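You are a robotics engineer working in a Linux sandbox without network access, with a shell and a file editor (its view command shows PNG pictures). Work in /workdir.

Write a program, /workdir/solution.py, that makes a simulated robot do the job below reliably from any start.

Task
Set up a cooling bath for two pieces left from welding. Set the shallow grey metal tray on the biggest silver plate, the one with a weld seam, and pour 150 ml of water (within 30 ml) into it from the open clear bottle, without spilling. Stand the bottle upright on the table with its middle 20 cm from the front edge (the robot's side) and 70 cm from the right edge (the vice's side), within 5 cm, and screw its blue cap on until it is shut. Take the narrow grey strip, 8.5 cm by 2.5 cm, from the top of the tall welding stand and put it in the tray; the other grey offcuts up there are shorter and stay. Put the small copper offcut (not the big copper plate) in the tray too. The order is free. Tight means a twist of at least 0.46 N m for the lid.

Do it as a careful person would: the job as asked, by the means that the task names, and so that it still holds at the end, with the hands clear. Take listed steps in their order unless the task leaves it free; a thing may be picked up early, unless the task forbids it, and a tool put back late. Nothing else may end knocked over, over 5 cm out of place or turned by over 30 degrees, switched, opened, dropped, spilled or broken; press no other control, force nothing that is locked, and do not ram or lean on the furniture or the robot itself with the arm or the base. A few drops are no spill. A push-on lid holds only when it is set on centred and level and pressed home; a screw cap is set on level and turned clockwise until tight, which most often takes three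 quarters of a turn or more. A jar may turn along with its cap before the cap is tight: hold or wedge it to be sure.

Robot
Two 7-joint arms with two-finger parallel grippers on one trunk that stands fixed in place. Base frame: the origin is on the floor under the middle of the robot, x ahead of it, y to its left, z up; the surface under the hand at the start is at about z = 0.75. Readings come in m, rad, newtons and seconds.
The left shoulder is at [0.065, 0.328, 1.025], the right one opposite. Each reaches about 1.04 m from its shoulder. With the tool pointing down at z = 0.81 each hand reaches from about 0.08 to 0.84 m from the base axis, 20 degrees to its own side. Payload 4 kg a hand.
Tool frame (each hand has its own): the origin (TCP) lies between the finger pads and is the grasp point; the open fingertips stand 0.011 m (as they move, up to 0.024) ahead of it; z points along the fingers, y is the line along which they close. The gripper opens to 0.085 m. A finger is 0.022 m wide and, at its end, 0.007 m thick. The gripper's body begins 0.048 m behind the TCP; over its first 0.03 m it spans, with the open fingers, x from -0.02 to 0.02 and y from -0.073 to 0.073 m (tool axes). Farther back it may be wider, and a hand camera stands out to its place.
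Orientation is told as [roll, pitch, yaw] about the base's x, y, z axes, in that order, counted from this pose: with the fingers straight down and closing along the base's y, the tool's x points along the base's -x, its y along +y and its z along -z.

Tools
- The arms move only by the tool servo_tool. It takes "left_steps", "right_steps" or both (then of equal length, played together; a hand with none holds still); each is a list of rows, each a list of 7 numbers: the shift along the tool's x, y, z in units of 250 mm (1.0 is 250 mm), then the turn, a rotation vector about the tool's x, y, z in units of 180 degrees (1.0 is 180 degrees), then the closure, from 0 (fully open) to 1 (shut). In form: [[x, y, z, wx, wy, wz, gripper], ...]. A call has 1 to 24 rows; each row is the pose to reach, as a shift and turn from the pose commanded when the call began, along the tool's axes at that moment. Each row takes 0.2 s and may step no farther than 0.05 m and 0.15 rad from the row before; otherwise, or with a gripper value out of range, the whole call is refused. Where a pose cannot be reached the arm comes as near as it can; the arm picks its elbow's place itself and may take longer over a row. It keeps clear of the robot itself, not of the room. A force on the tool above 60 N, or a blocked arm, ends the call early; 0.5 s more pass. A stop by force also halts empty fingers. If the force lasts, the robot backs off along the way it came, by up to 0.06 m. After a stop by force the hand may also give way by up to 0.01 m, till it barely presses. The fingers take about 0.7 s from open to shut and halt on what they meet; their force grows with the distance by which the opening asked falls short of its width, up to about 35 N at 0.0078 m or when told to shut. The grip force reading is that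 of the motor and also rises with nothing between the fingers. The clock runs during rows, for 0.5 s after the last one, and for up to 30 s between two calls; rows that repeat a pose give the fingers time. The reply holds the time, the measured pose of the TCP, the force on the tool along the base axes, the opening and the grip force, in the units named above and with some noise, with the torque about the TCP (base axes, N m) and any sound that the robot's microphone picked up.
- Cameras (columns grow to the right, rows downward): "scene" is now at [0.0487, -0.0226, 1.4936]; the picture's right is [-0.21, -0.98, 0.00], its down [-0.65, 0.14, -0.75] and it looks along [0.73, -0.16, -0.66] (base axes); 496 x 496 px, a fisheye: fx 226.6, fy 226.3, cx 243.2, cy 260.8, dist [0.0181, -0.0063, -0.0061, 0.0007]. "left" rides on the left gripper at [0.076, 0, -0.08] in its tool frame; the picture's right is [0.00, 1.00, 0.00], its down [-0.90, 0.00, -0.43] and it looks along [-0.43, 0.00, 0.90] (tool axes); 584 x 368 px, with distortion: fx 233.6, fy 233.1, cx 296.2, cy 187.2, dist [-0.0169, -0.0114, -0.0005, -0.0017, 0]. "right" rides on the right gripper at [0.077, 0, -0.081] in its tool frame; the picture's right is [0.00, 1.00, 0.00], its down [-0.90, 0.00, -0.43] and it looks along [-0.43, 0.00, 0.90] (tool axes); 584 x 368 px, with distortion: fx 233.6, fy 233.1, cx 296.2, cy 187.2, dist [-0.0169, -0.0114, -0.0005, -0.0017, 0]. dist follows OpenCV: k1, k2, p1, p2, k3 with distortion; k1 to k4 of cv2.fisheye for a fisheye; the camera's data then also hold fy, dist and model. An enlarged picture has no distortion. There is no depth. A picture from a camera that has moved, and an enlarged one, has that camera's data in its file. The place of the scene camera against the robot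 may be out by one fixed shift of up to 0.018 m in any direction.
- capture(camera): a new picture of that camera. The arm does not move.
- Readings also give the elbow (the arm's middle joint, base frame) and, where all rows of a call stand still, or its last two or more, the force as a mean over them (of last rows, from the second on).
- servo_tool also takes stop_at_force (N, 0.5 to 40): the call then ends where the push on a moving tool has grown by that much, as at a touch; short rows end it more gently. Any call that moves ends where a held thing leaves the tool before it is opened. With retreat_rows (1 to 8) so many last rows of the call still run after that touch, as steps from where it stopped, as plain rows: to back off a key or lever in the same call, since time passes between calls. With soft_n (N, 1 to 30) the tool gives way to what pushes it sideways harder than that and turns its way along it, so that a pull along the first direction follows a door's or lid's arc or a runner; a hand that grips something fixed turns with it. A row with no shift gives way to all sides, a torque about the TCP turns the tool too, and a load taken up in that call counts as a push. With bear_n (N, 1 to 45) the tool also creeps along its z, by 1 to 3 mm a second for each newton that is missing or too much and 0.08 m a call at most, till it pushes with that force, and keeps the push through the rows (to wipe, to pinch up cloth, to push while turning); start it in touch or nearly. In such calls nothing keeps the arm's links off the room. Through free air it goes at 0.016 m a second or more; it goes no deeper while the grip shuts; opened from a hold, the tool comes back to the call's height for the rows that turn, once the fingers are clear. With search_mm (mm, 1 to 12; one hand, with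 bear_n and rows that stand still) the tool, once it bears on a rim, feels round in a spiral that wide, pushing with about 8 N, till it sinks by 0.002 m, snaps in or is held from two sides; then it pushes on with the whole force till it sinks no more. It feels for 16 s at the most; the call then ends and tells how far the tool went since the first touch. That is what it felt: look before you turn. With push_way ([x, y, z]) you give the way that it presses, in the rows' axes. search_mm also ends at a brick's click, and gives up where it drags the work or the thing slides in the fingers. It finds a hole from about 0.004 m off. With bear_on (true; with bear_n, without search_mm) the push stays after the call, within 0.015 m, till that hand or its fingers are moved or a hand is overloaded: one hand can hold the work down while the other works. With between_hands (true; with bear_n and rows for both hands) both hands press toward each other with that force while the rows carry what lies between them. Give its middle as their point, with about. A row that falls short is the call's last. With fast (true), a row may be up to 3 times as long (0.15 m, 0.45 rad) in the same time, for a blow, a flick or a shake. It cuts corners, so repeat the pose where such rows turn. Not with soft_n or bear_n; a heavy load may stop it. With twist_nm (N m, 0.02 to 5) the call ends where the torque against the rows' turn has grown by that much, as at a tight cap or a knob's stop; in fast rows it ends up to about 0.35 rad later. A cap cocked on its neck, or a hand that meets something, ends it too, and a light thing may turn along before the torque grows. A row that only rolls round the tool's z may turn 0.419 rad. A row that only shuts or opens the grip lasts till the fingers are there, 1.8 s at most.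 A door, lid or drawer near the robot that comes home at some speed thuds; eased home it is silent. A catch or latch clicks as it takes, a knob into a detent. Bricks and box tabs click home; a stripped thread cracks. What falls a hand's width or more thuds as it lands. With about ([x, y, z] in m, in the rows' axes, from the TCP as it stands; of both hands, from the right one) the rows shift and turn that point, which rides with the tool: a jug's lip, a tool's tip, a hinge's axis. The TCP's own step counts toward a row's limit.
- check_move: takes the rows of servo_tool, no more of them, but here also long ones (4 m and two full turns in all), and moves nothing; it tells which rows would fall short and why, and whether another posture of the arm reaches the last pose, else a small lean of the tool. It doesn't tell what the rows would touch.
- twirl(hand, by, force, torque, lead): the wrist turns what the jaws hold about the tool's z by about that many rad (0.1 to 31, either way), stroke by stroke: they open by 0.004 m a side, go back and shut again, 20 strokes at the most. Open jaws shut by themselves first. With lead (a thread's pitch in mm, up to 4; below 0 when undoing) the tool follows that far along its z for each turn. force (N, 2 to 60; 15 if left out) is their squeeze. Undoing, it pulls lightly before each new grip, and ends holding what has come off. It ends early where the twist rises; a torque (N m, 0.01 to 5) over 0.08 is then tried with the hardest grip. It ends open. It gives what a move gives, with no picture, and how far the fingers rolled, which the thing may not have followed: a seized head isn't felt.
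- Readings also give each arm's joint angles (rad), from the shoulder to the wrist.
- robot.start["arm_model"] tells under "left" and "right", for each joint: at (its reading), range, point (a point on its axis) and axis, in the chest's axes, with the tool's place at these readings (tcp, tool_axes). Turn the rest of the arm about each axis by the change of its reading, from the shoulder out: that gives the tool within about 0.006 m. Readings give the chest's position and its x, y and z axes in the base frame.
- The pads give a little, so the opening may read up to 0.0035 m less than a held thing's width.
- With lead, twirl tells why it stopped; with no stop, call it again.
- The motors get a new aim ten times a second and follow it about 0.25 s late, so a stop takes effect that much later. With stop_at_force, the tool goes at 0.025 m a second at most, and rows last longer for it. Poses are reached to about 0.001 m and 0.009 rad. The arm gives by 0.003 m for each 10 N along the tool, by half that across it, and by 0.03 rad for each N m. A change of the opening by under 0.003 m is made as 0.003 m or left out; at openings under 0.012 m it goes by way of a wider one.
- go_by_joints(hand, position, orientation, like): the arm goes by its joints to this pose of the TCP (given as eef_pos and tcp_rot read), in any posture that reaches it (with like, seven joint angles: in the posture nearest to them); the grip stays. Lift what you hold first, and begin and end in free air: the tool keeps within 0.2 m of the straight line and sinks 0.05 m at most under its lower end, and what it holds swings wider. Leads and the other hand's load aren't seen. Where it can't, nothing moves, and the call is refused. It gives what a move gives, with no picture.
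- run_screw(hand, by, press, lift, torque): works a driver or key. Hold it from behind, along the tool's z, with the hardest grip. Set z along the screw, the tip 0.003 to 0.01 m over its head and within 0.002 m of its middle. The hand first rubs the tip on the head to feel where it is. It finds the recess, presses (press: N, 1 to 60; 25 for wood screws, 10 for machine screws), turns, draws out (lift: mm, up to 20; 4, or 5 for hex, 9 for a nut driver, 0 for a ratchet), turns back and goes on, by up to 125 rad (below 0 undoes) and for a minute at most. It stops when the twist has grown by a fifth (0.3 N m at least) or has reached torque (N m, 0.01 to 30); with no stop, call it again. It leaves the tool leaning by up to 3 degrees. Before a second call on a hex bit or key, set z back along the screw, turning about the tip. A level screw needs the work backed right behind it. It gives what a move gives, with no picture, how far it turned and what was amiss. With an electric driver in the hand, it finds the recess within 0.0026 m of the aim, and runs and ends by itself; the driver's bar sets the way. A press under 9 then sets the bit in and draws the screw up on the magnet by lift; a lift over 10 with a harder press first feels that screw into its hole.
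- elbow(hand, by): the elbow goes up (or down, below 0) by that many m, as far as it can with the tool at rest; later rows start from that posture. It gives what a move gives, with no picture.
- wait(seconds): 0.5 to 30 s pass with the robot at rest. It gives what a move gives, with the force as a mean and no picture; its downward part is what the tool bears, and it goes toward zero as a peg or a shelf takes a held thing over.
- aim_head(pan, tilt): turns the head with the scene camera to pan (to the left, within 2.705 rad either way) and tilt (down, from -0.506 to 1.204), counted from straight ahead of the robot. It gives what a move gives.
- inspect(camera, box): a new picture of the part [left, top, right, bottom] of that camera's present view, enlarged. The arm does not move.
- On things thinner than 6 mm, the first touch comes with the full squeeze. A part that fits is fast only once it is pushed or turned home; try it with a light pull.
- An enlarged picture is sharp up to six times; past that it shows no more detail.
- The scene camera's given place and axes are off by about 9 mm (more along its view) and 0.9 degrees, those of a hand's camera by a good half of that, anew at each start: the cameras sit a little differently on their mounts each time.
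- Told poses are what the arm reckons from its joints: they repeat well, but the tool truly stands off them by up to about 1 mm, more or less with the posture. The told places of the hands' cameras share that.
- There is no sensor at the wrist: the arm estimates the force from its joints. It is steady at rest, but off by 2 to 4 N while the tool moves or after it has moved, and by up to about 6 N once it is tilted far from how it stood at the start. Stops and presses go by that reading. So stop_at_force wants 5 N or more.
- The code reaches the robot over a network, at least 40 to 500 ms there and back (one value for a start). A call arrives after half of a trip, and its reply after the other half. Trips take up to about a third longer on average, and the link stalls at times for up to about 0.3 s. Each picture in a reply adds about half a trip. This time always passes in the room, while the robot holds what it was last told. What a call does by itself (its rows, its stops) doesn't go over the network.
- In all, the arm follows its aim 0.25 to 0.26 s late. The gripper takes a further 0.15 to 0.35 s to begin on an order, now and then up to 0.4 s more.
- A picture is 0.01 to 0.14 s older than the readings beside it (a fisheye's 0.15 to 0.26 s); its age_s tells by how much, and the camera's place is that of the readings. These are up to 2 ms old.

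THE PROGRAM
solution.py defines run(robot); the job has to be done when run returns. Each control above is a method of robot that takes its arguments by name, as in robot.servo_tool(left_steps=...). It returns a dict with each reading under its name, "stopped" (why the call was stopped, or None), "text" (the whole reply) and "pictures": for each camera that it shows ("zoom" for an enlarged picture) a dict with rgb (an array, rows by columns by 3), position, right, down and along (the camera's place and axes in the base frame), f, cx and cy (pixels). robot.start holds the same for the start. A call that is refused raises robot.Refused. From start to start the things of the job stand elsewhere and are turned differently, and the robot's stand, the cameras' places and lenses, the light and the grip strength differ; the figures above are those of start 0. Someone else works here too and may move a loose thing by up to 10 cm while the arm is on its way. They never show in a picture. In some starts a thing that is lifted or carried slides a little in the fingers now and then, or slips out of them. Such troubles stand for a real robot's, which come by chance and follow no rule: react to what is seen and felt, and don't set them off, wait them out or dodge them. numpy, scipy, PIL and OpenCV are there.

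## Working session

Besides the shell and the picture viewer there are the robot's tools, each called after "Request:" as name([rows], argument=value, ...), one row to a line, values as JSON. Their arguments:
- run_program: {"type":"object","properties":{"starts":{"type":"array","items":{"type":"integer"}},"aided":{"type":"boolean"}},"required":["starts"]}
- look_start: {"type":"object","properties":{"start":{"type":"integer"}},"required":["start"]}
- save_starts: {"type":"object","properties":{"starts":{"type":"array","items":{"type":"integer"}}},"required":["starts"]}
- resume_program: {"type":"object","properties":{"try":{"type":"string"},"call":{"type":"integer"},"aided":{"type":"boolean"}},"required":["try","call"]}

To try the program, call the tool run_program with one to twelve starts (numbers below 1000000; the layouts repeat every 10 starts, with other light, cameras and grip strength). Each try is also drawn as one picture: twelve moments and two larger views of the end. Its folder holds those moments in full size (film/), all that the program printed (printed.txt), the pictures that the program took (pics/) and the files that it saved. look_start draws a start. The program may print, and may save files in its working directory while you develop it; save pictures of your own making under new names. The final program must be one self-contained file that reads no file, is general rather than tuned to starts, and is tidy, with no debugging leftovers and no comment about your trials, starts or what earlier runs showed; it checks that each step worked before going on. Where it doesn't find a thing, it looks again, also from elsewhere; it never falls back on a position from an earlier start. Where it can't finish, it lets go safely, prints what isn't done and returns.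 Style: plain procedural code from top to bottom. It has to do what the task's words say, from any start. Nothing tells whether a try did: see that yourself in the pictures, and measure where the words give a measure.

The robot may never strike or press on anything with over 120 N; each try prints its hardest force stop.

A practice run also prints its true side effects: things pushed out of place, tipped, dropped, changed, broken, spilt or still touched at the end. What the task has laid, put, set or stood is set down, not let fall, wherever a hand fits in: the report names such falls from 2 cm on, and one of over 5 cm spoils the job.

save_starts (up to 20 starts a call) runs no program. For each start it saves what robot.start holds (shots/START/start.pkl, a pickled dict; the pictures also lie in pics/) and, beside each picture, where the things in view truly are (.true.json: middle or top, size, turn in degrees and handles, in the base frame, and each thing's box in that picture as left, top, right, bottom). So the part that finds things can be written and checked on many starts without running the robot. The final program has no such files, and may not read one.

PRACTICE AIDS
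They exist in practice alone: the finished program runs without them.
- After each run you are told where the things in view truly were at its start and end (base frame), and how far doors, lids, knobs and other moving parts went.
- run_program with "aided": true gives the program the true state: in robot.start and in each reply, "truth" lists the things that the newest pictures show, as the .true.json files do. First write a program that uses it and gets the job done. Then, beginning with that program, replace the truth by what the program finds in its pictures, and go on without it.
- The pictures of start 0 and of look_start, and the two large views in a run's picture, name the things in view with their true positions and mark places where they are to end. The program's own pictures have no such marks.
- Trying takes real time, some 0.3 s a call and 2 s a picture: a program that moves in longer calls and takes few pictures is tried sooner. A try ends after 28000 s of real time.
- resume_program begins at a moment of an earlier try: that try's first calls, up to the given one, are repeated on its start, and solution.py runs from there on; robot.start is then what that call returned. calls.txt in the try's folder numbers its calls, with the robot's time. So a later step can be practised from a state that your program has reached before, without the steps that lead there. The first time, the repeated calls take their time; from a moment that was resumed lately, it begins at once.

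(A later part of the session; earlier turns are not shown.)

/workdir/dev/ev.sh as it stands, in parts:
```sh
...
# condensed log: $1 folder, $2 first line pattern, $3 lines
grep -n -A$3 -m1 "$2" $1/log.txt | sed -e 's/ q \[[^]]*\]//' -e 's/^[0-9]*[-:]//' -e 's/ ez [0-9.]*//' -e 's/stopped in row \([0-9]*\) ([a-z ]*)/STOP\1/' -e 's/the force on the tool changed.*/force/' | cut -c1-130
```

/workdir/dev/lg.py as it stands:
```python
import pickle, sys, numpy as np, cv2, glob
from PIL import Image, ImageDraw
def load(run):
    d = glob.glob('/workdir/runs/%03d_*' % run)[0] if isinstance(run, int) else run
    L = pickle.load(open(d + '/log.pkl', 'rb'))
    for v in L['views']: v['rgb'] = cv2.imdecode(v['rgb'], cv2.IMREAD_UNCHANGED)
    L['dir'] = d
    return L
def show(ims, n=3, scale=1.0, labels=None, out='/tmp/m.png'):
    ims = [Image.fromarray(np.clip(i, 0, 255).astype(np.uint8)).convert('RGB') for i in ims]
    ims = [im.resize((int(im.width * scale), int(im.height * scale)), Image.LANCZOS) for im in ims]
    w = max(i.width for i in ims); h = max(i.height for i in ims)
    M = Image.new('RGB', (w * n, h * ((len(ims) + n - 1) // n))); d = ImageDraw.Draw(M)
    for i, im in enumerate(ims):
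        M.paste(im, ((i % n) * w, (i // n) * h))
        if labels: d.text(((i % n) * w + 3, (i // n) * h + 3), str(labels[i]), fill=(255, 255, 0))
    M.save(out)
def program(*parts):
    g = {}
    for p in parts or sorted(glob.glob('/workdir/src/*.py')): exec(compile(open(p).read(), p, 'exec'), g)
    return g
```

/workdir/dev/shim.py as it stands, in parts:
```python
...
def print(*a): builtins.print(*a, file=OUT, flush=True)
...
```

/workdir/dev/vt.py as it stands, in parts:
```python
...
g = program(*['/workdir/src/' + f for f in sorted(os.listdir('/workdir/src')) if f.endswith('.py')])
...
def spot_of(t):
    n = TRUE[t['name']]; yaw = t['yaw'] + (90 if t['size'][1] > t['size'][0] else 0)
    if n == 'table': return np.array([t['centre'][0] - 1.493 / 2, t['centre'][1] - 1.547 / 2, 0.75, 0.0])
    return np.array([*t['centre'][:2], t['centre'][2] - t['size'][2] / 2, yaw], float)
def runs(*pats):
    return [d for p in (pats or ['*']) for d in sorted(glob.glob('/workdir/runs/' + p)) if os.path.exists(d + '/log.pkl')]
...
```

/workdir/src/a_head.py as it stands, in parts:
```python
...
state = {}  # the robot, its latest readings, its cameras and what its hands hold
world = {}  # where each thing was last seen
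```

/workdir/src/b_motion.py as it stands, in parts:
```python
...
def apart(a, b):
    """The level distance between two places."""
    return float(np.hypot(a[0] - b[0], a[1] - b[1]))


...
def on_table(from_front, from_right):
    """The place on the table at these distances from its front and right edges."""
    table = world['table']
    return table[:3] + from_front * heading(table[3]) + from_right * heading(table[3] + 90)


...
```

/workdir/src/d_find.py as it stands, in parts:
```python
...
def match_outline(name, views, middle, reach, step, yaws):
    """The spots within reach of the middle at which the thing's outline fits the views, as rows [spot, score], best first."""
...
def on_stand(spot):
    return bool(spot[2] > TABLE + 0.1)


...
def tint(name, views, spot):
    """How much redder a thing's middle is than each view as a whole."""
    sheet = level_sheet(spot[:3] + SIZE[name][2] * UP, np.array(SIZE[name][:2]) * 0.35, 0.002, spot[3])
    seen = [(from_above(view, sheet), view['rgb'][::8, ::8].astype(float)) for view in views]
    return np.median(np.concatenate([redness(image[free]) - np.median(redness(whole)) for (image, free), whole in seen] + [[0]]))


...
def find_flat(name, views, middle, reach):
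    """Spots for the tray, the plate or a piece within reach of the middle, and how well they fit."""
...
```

```bash
cd /workdir && for s in 50 51 52 58 59; do echo "=== $s"; sed -n '/>> find_dropped/,$p' runs/024_start$s/log.txt | grep -E "truth|find#.* strip|>> |<< |STOP|stopped|TROUBLE" | grep -v ">> touch" | cut -c1-150 | head -40; done
```

```text
=== 50
>> find_dropped ['left', 'strip']
>> search ['strip']
>> search_table ['strip']
   find#10 strip [('s', 20), ('s', 21), ('l', 22), ('l', 23)] None  cpu 1.4
   find#11 strip [('s', 20), ('s', 21), ('l', 22)] [0.4891, 0.145, 0.75, 52.0] err mm [-1.9  2.   0. ] yaw 0.0 cpu 7.5
   find#14 strip [('l', 26), ('l', 27)] None  cpu 0.8
63 140.7 servo l 11 [0.4895, 0.1412, 0.7749] [50.9 30. ] w 0.038 Fz 2.4 q [1.1, 0.8, 0.5, 1.9, 0.3, 0.6, -1.9] ez 1.301 stopped in row 7 (left hand): 
<< touch_down -0.0018
>> lay_in_tray ['left', 'strip']
   truth 144.8 strip [0.491, 0.142, 0.79] 142.0 180
   truth 146.4 strip [0.48, 0.135, 0.751] 146.0 180
68 146.4 servo l 12 [0.4547, 0.1126, 0.8176] [44.7 30.1] w 0.0 Fz 0.2 q [1.2, 0.7, 0.5, 1.9, 0.3, 0.6, -1.9] ez 1.3371 stopped in row 5 (left hand): t
<< lay_in_tray False
>> find_dropped ['left', 'strip']
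>> search ['strip']
>> unfold ['left']
>> search_table ['strip']
   find#16 strip [('s', 29), ('s', 30), ('l', 31), ('l', 32)] [0.4776, 0.1358, 0.75, 56.0] err mm [-2.4  0.8  0. ] yaw 0.0 cpu 1.3
   find#19 strip [('l', 35), ('l', 36)] [0.4802, 0.1352, 0.75, 56.0] err mm [0.2 0.2 0. ] yaw 0.0 cpu 0.9
88 176.9 servo l 11 [0.4787, 0.1329, 0.7752] [56.  30.2] w 0.038 Fz 1.8 q [0.9, 0.8, 0.1, 1.8, 0.6, 0.7, -2.3] ez 1.313 stopped in row 7 (left hand): 
<< touch_down -0.0015
>> lay_in_tray ['left', 'strip']
   truth 180.6 strip [0.482, 0.135, 0.79] 145.0 180
   truth 183.6 strip [0.362, 0.034, 0.793] 117.0 180
   truth 185.5 strip [0.363, 0.034, 0.768] 117.0 180
   truth 188.1 strip [0.363, 0.035, 0.755] 118.0 180
97 188.1 servo l 15 [0.3601, 0.0342, 0.7804] [28.  29.9] w 0.026 Fz 0.4 q [1.2, 0.7, 0.1, 2.0, 0.9, 0.6, -2.4] ez 1.3379 stopped in row 10 (left hand)
<< touch_down 0.0012
<< lay_in_tray True
   find#22 strip [('l', 40), ('l', 41)] [0.3623, 0.0349, 0.753, 28.0] err mm [-0.7 -0.1 -1. ] yaw 0.0 cpu 0.8
=== 51
>> find_dropped ['left', 'strip']
>> search ['strip']
>> search_table ['strip']
   find#10 strip [('s', 20), ('s', 21), ('l', 22), ('l', 23)] None  cpu 1.5
   find#11 strip [('s', 20), ('s', 21), ('l', 22)] [0.3049, 0.2181, 0.75, 141.0] err mm [1.9 0.1 0. ] yaw 0.0 cpu 7.8
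   find#14 strip [('r', 26), ('r', 27)] [0.3049, 0.2174, 0.75, 141.0] err mm [ 1.9 -0.6  0. ] yaw 0.0 cpu 0.8
64 169.5 servo r 11 [0.3041, 0.2184, 0.7749] [141.   19.9] w 0.0385 Fz 2.8 q [0.7, 1.0, -0.6, 1.3, 0.2, 0.8, 1.3] ez 1.2369 stopped in row 7 (right ha
<< touch_down -0.0018
>> lay_in_tray ['right', 'strip']
   truth 174.2 strip [0.303, 0.219, 0.79] -129.0 180
   truth 177.9 strip [0.342, 0.108, 0.792] -116.0 180
   truth 181.3 strip [0.343, 0.109, 0.768] -116.0 180
   truth 184.2 strip [0.343, 0.109, 0.755] -116.0 180
73 184.2 servo r 15 [0.3438, 0.1087, 0.7802] [154.   20.2] w 0.026 Fz 2.9 q [0.4, 1.0, -0.7, 1.5, 0.3, 0.9, 1.6] ez 1.2522 stopped in row 10 (right ha
<< touch_down 0.0012
<< lay_in_tray True
   find#17 strip [('r', 31), ('r', 32)] [0.3456, 0.1084, 0.753, 155.0] err mm [ 2.6 -0.6 -1. ] yaw 1.0 cpu 1.0
=== 52
>> find_dropped ['left', 'strip']
>> search ['strip']
>> search_table ['strip']
   find#10 strip [('s', 20), ('s', 21), ('l', 22), ('l', 23)] None  cpu 1.6
   find#11 strip [('s', 20), ('s', 21), ('l', 22)] None  cpu 7.6
   find#12 strip [('s', 21), ('l', 22), ('r', 24), ('r', 25)] None  cpu 1.6
   find#13 strip [('s', 20), ('s', 21), ('l', 22), ('r', 24)] [0.54, -0.5127, 0.75, 105.0] err mm [  52.  -743.7  -16. ] yaw -76.0 cpu 8.2
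>> make_room ['strip', 0]
!! TROUBLE Traceback (most recent call last):
    _fetch(name); builtins.print('fetched', np.round(LOG['truth']['strip']['centre'], 3), state['now']['clock'])
=== 58
>> find_dropped ['left', 'strip']
>> search ['strip']
>> search_table ['strip']
   find#10 strip [('s', 20), ('s', 21), ('l', 22), ('l', 23)] None  cpu 1.5
   find#11 strip [('s', 20), ('s', 21), ('l', 22)] [0.3479, -0.0474, 0.75, 18.0] err mm [-1.1 -1.4  0. ] yaw 0.0 cpu 7.1
   find#14 strip [('l', 26), ('l', 27)] [0.3489, -0.0455, 0.75, 18.0] err mm [-0.1  0.5  0. ] yaw 0.0 cpu 0.9
64 158.7 servo l 10 [0.356, -0.0433, 0.7742] [-162.2   39.7] w 0.0381 Fz 0.7 q [0.4, 1.1, -0.3, 1.3, -0.3, 1.2, 2.4] ez 1.232 stopped in row 7 (left h
<< touch_down -0.0016
>> lay_in_tray ['left', 'strip']
   truth 163.4 strip [0.353, -0.045, 0.751] -59.0 180
67 163.4 servo l 6 [0.3563, -0.0435, 0.8141] [-162.   40.] w 0.0 Fz 2.0 q [0.4, 1.0, -0.3, 1.3, -0.3, 1.3, 2.3] ez 1.2541 stopped in row 6 (left hand)
<< lay_in_tray False
>> find_dropped ['left', 'strip']
>> search ['strip']
>> search_table ['strip']
   find#15 strip [('s', 28), ('s', 29), ('r', 30), ('r', 31)] [0.3526, -0.047, 0.75, 32.0] err mm [-0.4 -2.   0. ] yaw 1.0 cpu 1.5
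   find#18 strip [('l', 34), ('l', 35)] [0.3523, -0.0437, 0.75, 31.0] err mm [-0.7  1.3  0. ] yaw 0.0 cpu 1.0
86 199.9 servo l 10 [0.3589, -0.0395, 0.7743] [-149.4   39.6] w 0.0381 Fz 3.6 q [0.3, 1.0, -0.4, 1.5, -0.3, 1.0, 2.2] ez 1.243 stopped in row 6 (left 
<< touch_down -0.0015
>> lay_in_tray ['left', 'strip']
   truth 204.2 strip [0.352, -0.044, 0.789] -59.0 180
   truth 209.6 strip [0.298, 0.201, 0.794] -53.0 180
   truth 212.5 strip [0.298, 0.2, 0.768] -52.0 180
   truth 215.2 strip [0.298, 0.2, 0.755] -52.0 180
95 215.2 servo l 15 [0.3041, 0.2053, 0.7795] [-142.9   39.8] w 0.0259 Fz 2.1 q [-0.3, 0.9, -0.4, 2.0, -0.2, 0.9, 2.6] ez 1.3021 stopped in row 9 (left
<< touch_down 0.0013
<< lay_in_tray True
   find#21 strip [('l', 39), ('l', 40)] [0.2976, 0.2009, 0.753, 38.0] err mm [-0.4  0.9 -1. ] yaw 0.0 cpu 1.0
=== 59
>> find_dropped ['left', 'strip']
>> search ['strip']
>> unfold ['left']
>> search_table ['strip']
   find#10 strip [('s', 20), ('s', 21), ('l', 22), ('l', 23)] [0.501, 0.0863, 0.75, 174.0] err mm [-0.  -2.7  0. ] yaw 0.0 cpu 1.7
   find#13 strip [('l', 26), ('l', 27)] [0.5022, 0.0876, 0.75, 174.0] err mm [ 1.2 -1.4  0. ] yaw 0.0 cpu 1.0
67 167.8 servo l 10 [0.5006, 0.0877, 0.7751] [-186.   20.] w 0.0381 Fz 1.5 q [0.4, 1.0, -0.1, 1.2, -0.0, 1.2, 2.8] ez 1.2552 stopped in row 6 (left ha
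<< touch_down -0.0016
>> lay_in_tray ['left', 'strip']
   truth 172.8 strip [0.501, 0.089, 0.789] -96.0 179
   truth 177.8 strip [0.321, 0.194, 0.793] -47.0 179
   truth 180.8 strip [0.32, 0.194, 0.768] -47.0 179
   truth 183.4 strip [0.321, 0.194, 0.755] -47.0 180
76 183.4 servo l 15 [0.321, 0.1936, 0.7805] [-137.3   20.3] w 0.0261 Fz -0.2 q [0.1, 0.6, -0.1, 2.2, -0.4, 0.6, 2.6] ez 1.367 stopped in row 8 (left h
<< touch_down 0.0012
<< lay_in_tray True
   find#16 strip [('l', 31), ('l', 32)] [0.3216, 0.1938, 0.753, 43.0] err mm [ 0.6 -0.2 -1. ] yaw 0.0 cpu 0.9
```

```bash
cd /workdir && cat > /tmp/s.py <<'E'
import sys; sys.path.insert(0,'/workdir/dev')
from vt import *
L=load('/workdir/runs/024_start52')
V=L['views'][20:32]
show([v['rgb'] for v in V][:9],3,0.75,[(v['id'],v['camera']) for v in V])
E
python /tmp/s.py
```

```text
(no output)
```

View /tmp/m.png

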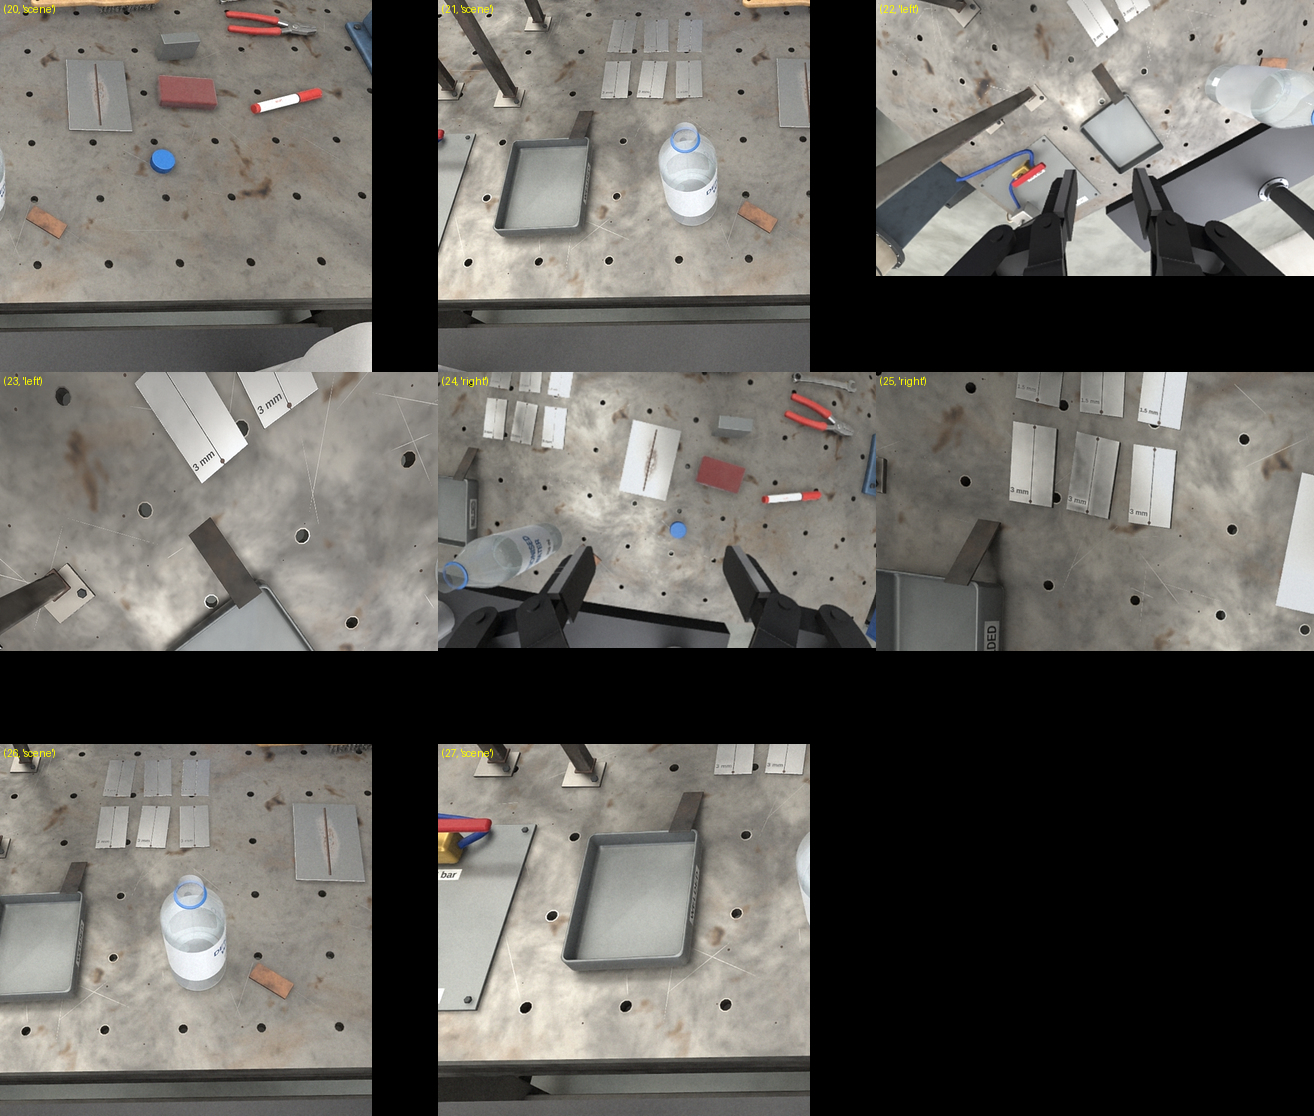

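```bash
cd /workdir && for s in 50 51 52 53 54 55 56 57 58 59; do echo -n "$s: "; cat runs/024_start$s/log.txt | sed -e 's/ q \[[^]]*\]//' -e 's/ ez [0-9.]*//' | python -c "
import sys,re
L=sys.stdin.read().split('\n'); out=[]
for i,l in enumerate(L):
    if l.startswith('<< touch_down'):
        rows=[m for m in (re.match(r'\d+ \S+ servo (\w) (\d+) \[.*, (\S+)\] \[\s*(\S+)\s+(\S+)\s*\] w (\S+) Fz (\S+)(.*)',x) for x in L[i+1:i+9]) if m]
        if rows and float(rows[0][6])>.03 and rows[0][2]=='1' and len(rows)>2 and rows[1][2]=='1': out.append('%s lean%s dz%.1f w%s>%s'%(rows[1][1],round(float(rows[1][5])),(float(rows[1][3])-float(rows[0][3]))*1000,rows[1][6],rows[2][6]))
    if 'left the tool' in l: out.append('LEFT')
print(' | '.join(out))"; done
cat > /tmp/s.py <<'E'
import sys; sys.path.insert(0,'/workdir/dev')
from vt import *
import vt
for d in runs('024*'):
    L=load(d); state['first views']=L['views'][:13]
    for k,f in enumerate(L['finds']):
        if f['name']!='strip' or (f['near'] is not None and (on_stand(f['near']) or len(f['views'])<3)): continue
        world.clear(); world.update(f['world']); state['mount fix']=f['fix']; views=[L['views'][i] for i in f['views']]; s=spot_of(views[-1]['truth']['strip'])
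        g['could_be']=lambda *a:True
        middle, reach = (np.r_[on_table(0.27, 0.8), 0], (0.27, 0.52)) if f['near'] is None else (f['near'], (0.125, 0.125))
        o=sorted(find_flat('strip',views,middle,reach),key=lambda o:-o[1])
        B=lambda spot:match_outline('strip', state['first views'], spot, (0.006, 0.006), 0.0015, spot[3] + np.array([-4, 0, 4]))[0,4]
        print(d[-2:],k,'all' if f['near'] is None else 'near',' '.join('%s%.2f/b%.2f/t%.2f@%d,%d'%('T' if apart(p,s)<.008 else 'r',fit,B(p),tint('strip',views,p),*(p[:2]-on_table(0,0)[:2])*100) for p,fit in o),'true@%d,%d'%tuple((s[:2]-on_table(0,0)[:2])*100),flush=True)
E
OMP_NUM_THREADS=1 python /tmp/s.py
```

```text
50: l lean30 dz0.7 w0.0256>0.026 | l lean30 dz1.1 w0.026>0.026 | LEFT | l lean30 dz1.0 w0.026>0.026
51: l lean30 dz0.7 w0.026>0.026 | r lean20 dz1.1 w0.026>0.026
52: l lean30 dz0.6 w0.026>0.026
53: l lean30 dz0.6 w0.0261>0.0261 | r lean30 dz1.4 w0.0261>0.0261 | LEFT
54: l lean30 dz0.8 w0.0255>0.0255 | l lean30 dz1.2 w0.026>0.026
55: l lean30 dz0.8 w0.0259>0.0259 | l lean30 dz1.0 w0.0259>0.0259
56: l lean30 dz0.9 w0.0261>0.0261 | l lean30 dz1.0 w0.0261>0.0261
57: l lean30 dz0.9 w0.026>0.0257 | l lean30 dz1.1 w0.026>0.026
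58: l lean30 dz0.8 w0.0259>0.0259 | l lean40 dz1.3 w0.0259>0.0 | LEFT | l lean40 dz0.9 w0.0259>0.0259
59: l lean30 dz0.4 w0.0261>0.0261 | l lean20 dz1.2 w0.0261>0.0261
50 10 near T0.68/b0.25/t0.02@28,104 r0.62/b0.62/t-0.01@39,104 r0.61/b0.61/t-0.02@39,97 r0.57/b0.53/t-0.01@39,102 true@28,103
50 11 all T0.72/b0.22/t0.03@28,104 r0.69/b0.36/t-0.03@50,47 r0.68/b0.00/t-0.02@34,33 r0.58/b0.65/t0.12@3,85 true@28,103
50 16 near T0.83/b0.24/t0.02@27,103 r0.45/b0.45/t0.01@19,101 r0.42/b0.32/t0.00@24,103 r0.41/b0.42/t-0.02@22,97 true@27,103
51 10 near r0.61/b0.57/t-0.02@40,97 r0.60/b0.59/t-0.01@40,104 r0.57/b0.57/t-0.02@40,102 r0.40/b0.36/t0.00@34,118 true@5,111
51 11 all T0.83/b0.00/t0.02@5,111 r0.71/b0.59/t-0.00@34,33 r0.64/b0.68/t0.12@3,84 r0.61/b0.51/t0.08@33,49 true@5,111
52 10 near r0.69/b0.57/t-0.01@40,97 T0.66/b0.27/t0.02@28,108 r0.66/b0.58/t-0.01@40,104 r0.56/b0.40/t-0.01@42,102 true@28,108
52 11 all r0.72/b0.57/t-0.03@34,33 r0.71/b0.55/t-0.01@40,97 r0.67/b0.60/t-0.01@40,104 T0.65/b0.29/t0.02@28,108 true@28,108
52 12 near r0.68/b0.61/t-0.01@40,104 r0.68/b0.57/t-0.01@40,97 r0.63/b0.57/t-0.01@40,102 r0.53/b0.40/t-0.01@42,102 true@28,108
52 13 all r0.73/b0.54/t-0.03@34,33 r0.69/b0.55/t-0.01@40,97 r0.67/b0.62/t-0.01@40,104 r0.66/b0.56/t-0.02@40,90 true@28,108
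53 10 near T0.91/b0.00/t0.02@26,107 r0.63/b0.59/t-0.01@40,104 r0.59/b0.54/t-0.01@39,102 r0.59/b0.54/t-0.02@40,97 true@26,107
53 16 near T0.92/b0.00/t0.02@9,116 r0.65/b0.00/t0.03@10,114 r0.57/b0.00/t0.02@9,118 r0.43/b0.38/t0.00@4,107 true@9,116
54 10 near r0.63/b0.55/t-0.01@40,104 r0.61/b0.55/t-0.02@39,97 r0.59/b0.53/t-0.02@39,102 r0.41/b0.36/t0.01@34,118 true@15,90
54 11 all T0.87/b0.20/t0.02@15,90 r0.69/b0.52/t-0.02@34,33 r0.64/b0.57/t-0.02@39,104 r0.63/b0.70/t0.13@15,56 true@15,90
55 10 near T0.91/b0.00/t0.03@20,109 r0.59/b0.60/t-0.02@39,104 r0.55/b0.56/t-0.02@40,102 r0.48/b0.20/t0.03@20,107 true@20,109
56 10 near r0.70/b0.62/t-0.01@40,104 r0.66/b0.61/t-0.01@40,102 r0.65/b0.56/t-0.01@40,97 r0.61/b0.53/t-0.01@39,95 true@18,100
56 11 all T0.84/b0.34/t0.02@18,100 r0.73/b0.58/t-0.02@34,33 r0.70/b0.67/t-0.01@39,104 r0.67/b0.60/t-0.01@39,102 true@18,100
57 10 near T0.91/b0.21/t0.03@27,107 r0.61/b0.60/t-0.01@39,104 r0.55/b0.54/t-0.02@39,102 r0.52/b0.22/t0.03@26,106 true@27,107
58 10 near r0.61/b0.58/t-0.01@39,104 r0.55/b0.50/t-0.02@40,95 r0.52/b0.56/t-0.02@40,102 r0.40/b0.37/t0.01@34,118 true@15,80
58 11 all T0.84/b0.31/t0.01@14,80 r0.70/b0.55/t-0.02@34,33 r0.65/b0.34/t-0.03@50,49 r0.64/b0.55/t-0.01@40,104 true@15,80
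58 15 near T0.79/b0.00/t0.02@15,80 r0.51/b0.44/t-0.03@7,77 r0.48/b0.35/t-0.03@11,78 r0.47/b0.38/t0.01@13,79 true@15,80
59 10 near T0.76/b0.25/t0.02@25,98 r0.62/b0.62/t-0.01@39,104 r0.60/b0.57/t-0.01@39,102 r0.59/b0.63/t-0.02@39,97 true@25,98
```

```bash
cd /workdir; ls; ls src dev; wc -l src/*; cat dev/build.sh
```

```text
__pycache__
dev
pics
runs
shots
solution.py
src
start0
dev:
arms.py
base.py
build.sh
cam.py
e1.py
ev.sh
fake.py
fake_extra.py
kin.py
lg.py
mont.py
p2.py
p3.py
p4.py
proto.py
replay.py
shim.py
slides.py
test_drop.py
test_pinch.py
test_repick.py
test_spill.py
vconfirm.py
vfind.py
vlevel.py
vmap.py
voff.py
vring.py
vstand.py
vt.py

src:
a_head.py
b_motion.py
c_camera.py
d_find.py
e_steps.py
   64 src/a_head.py
  407 src/b_motion.py
  109 src/c_camera.py
  332 src/d_find.py
  874 src/e_steps.py
 1786 total
#!/bin/sh
cd /workdir
case "$1" in
 log) cat src/*.py dev/shim.py > solution.py;;
 final) cat src/*.py > solution.py;;
esac
python -m py_compile solution.py
```

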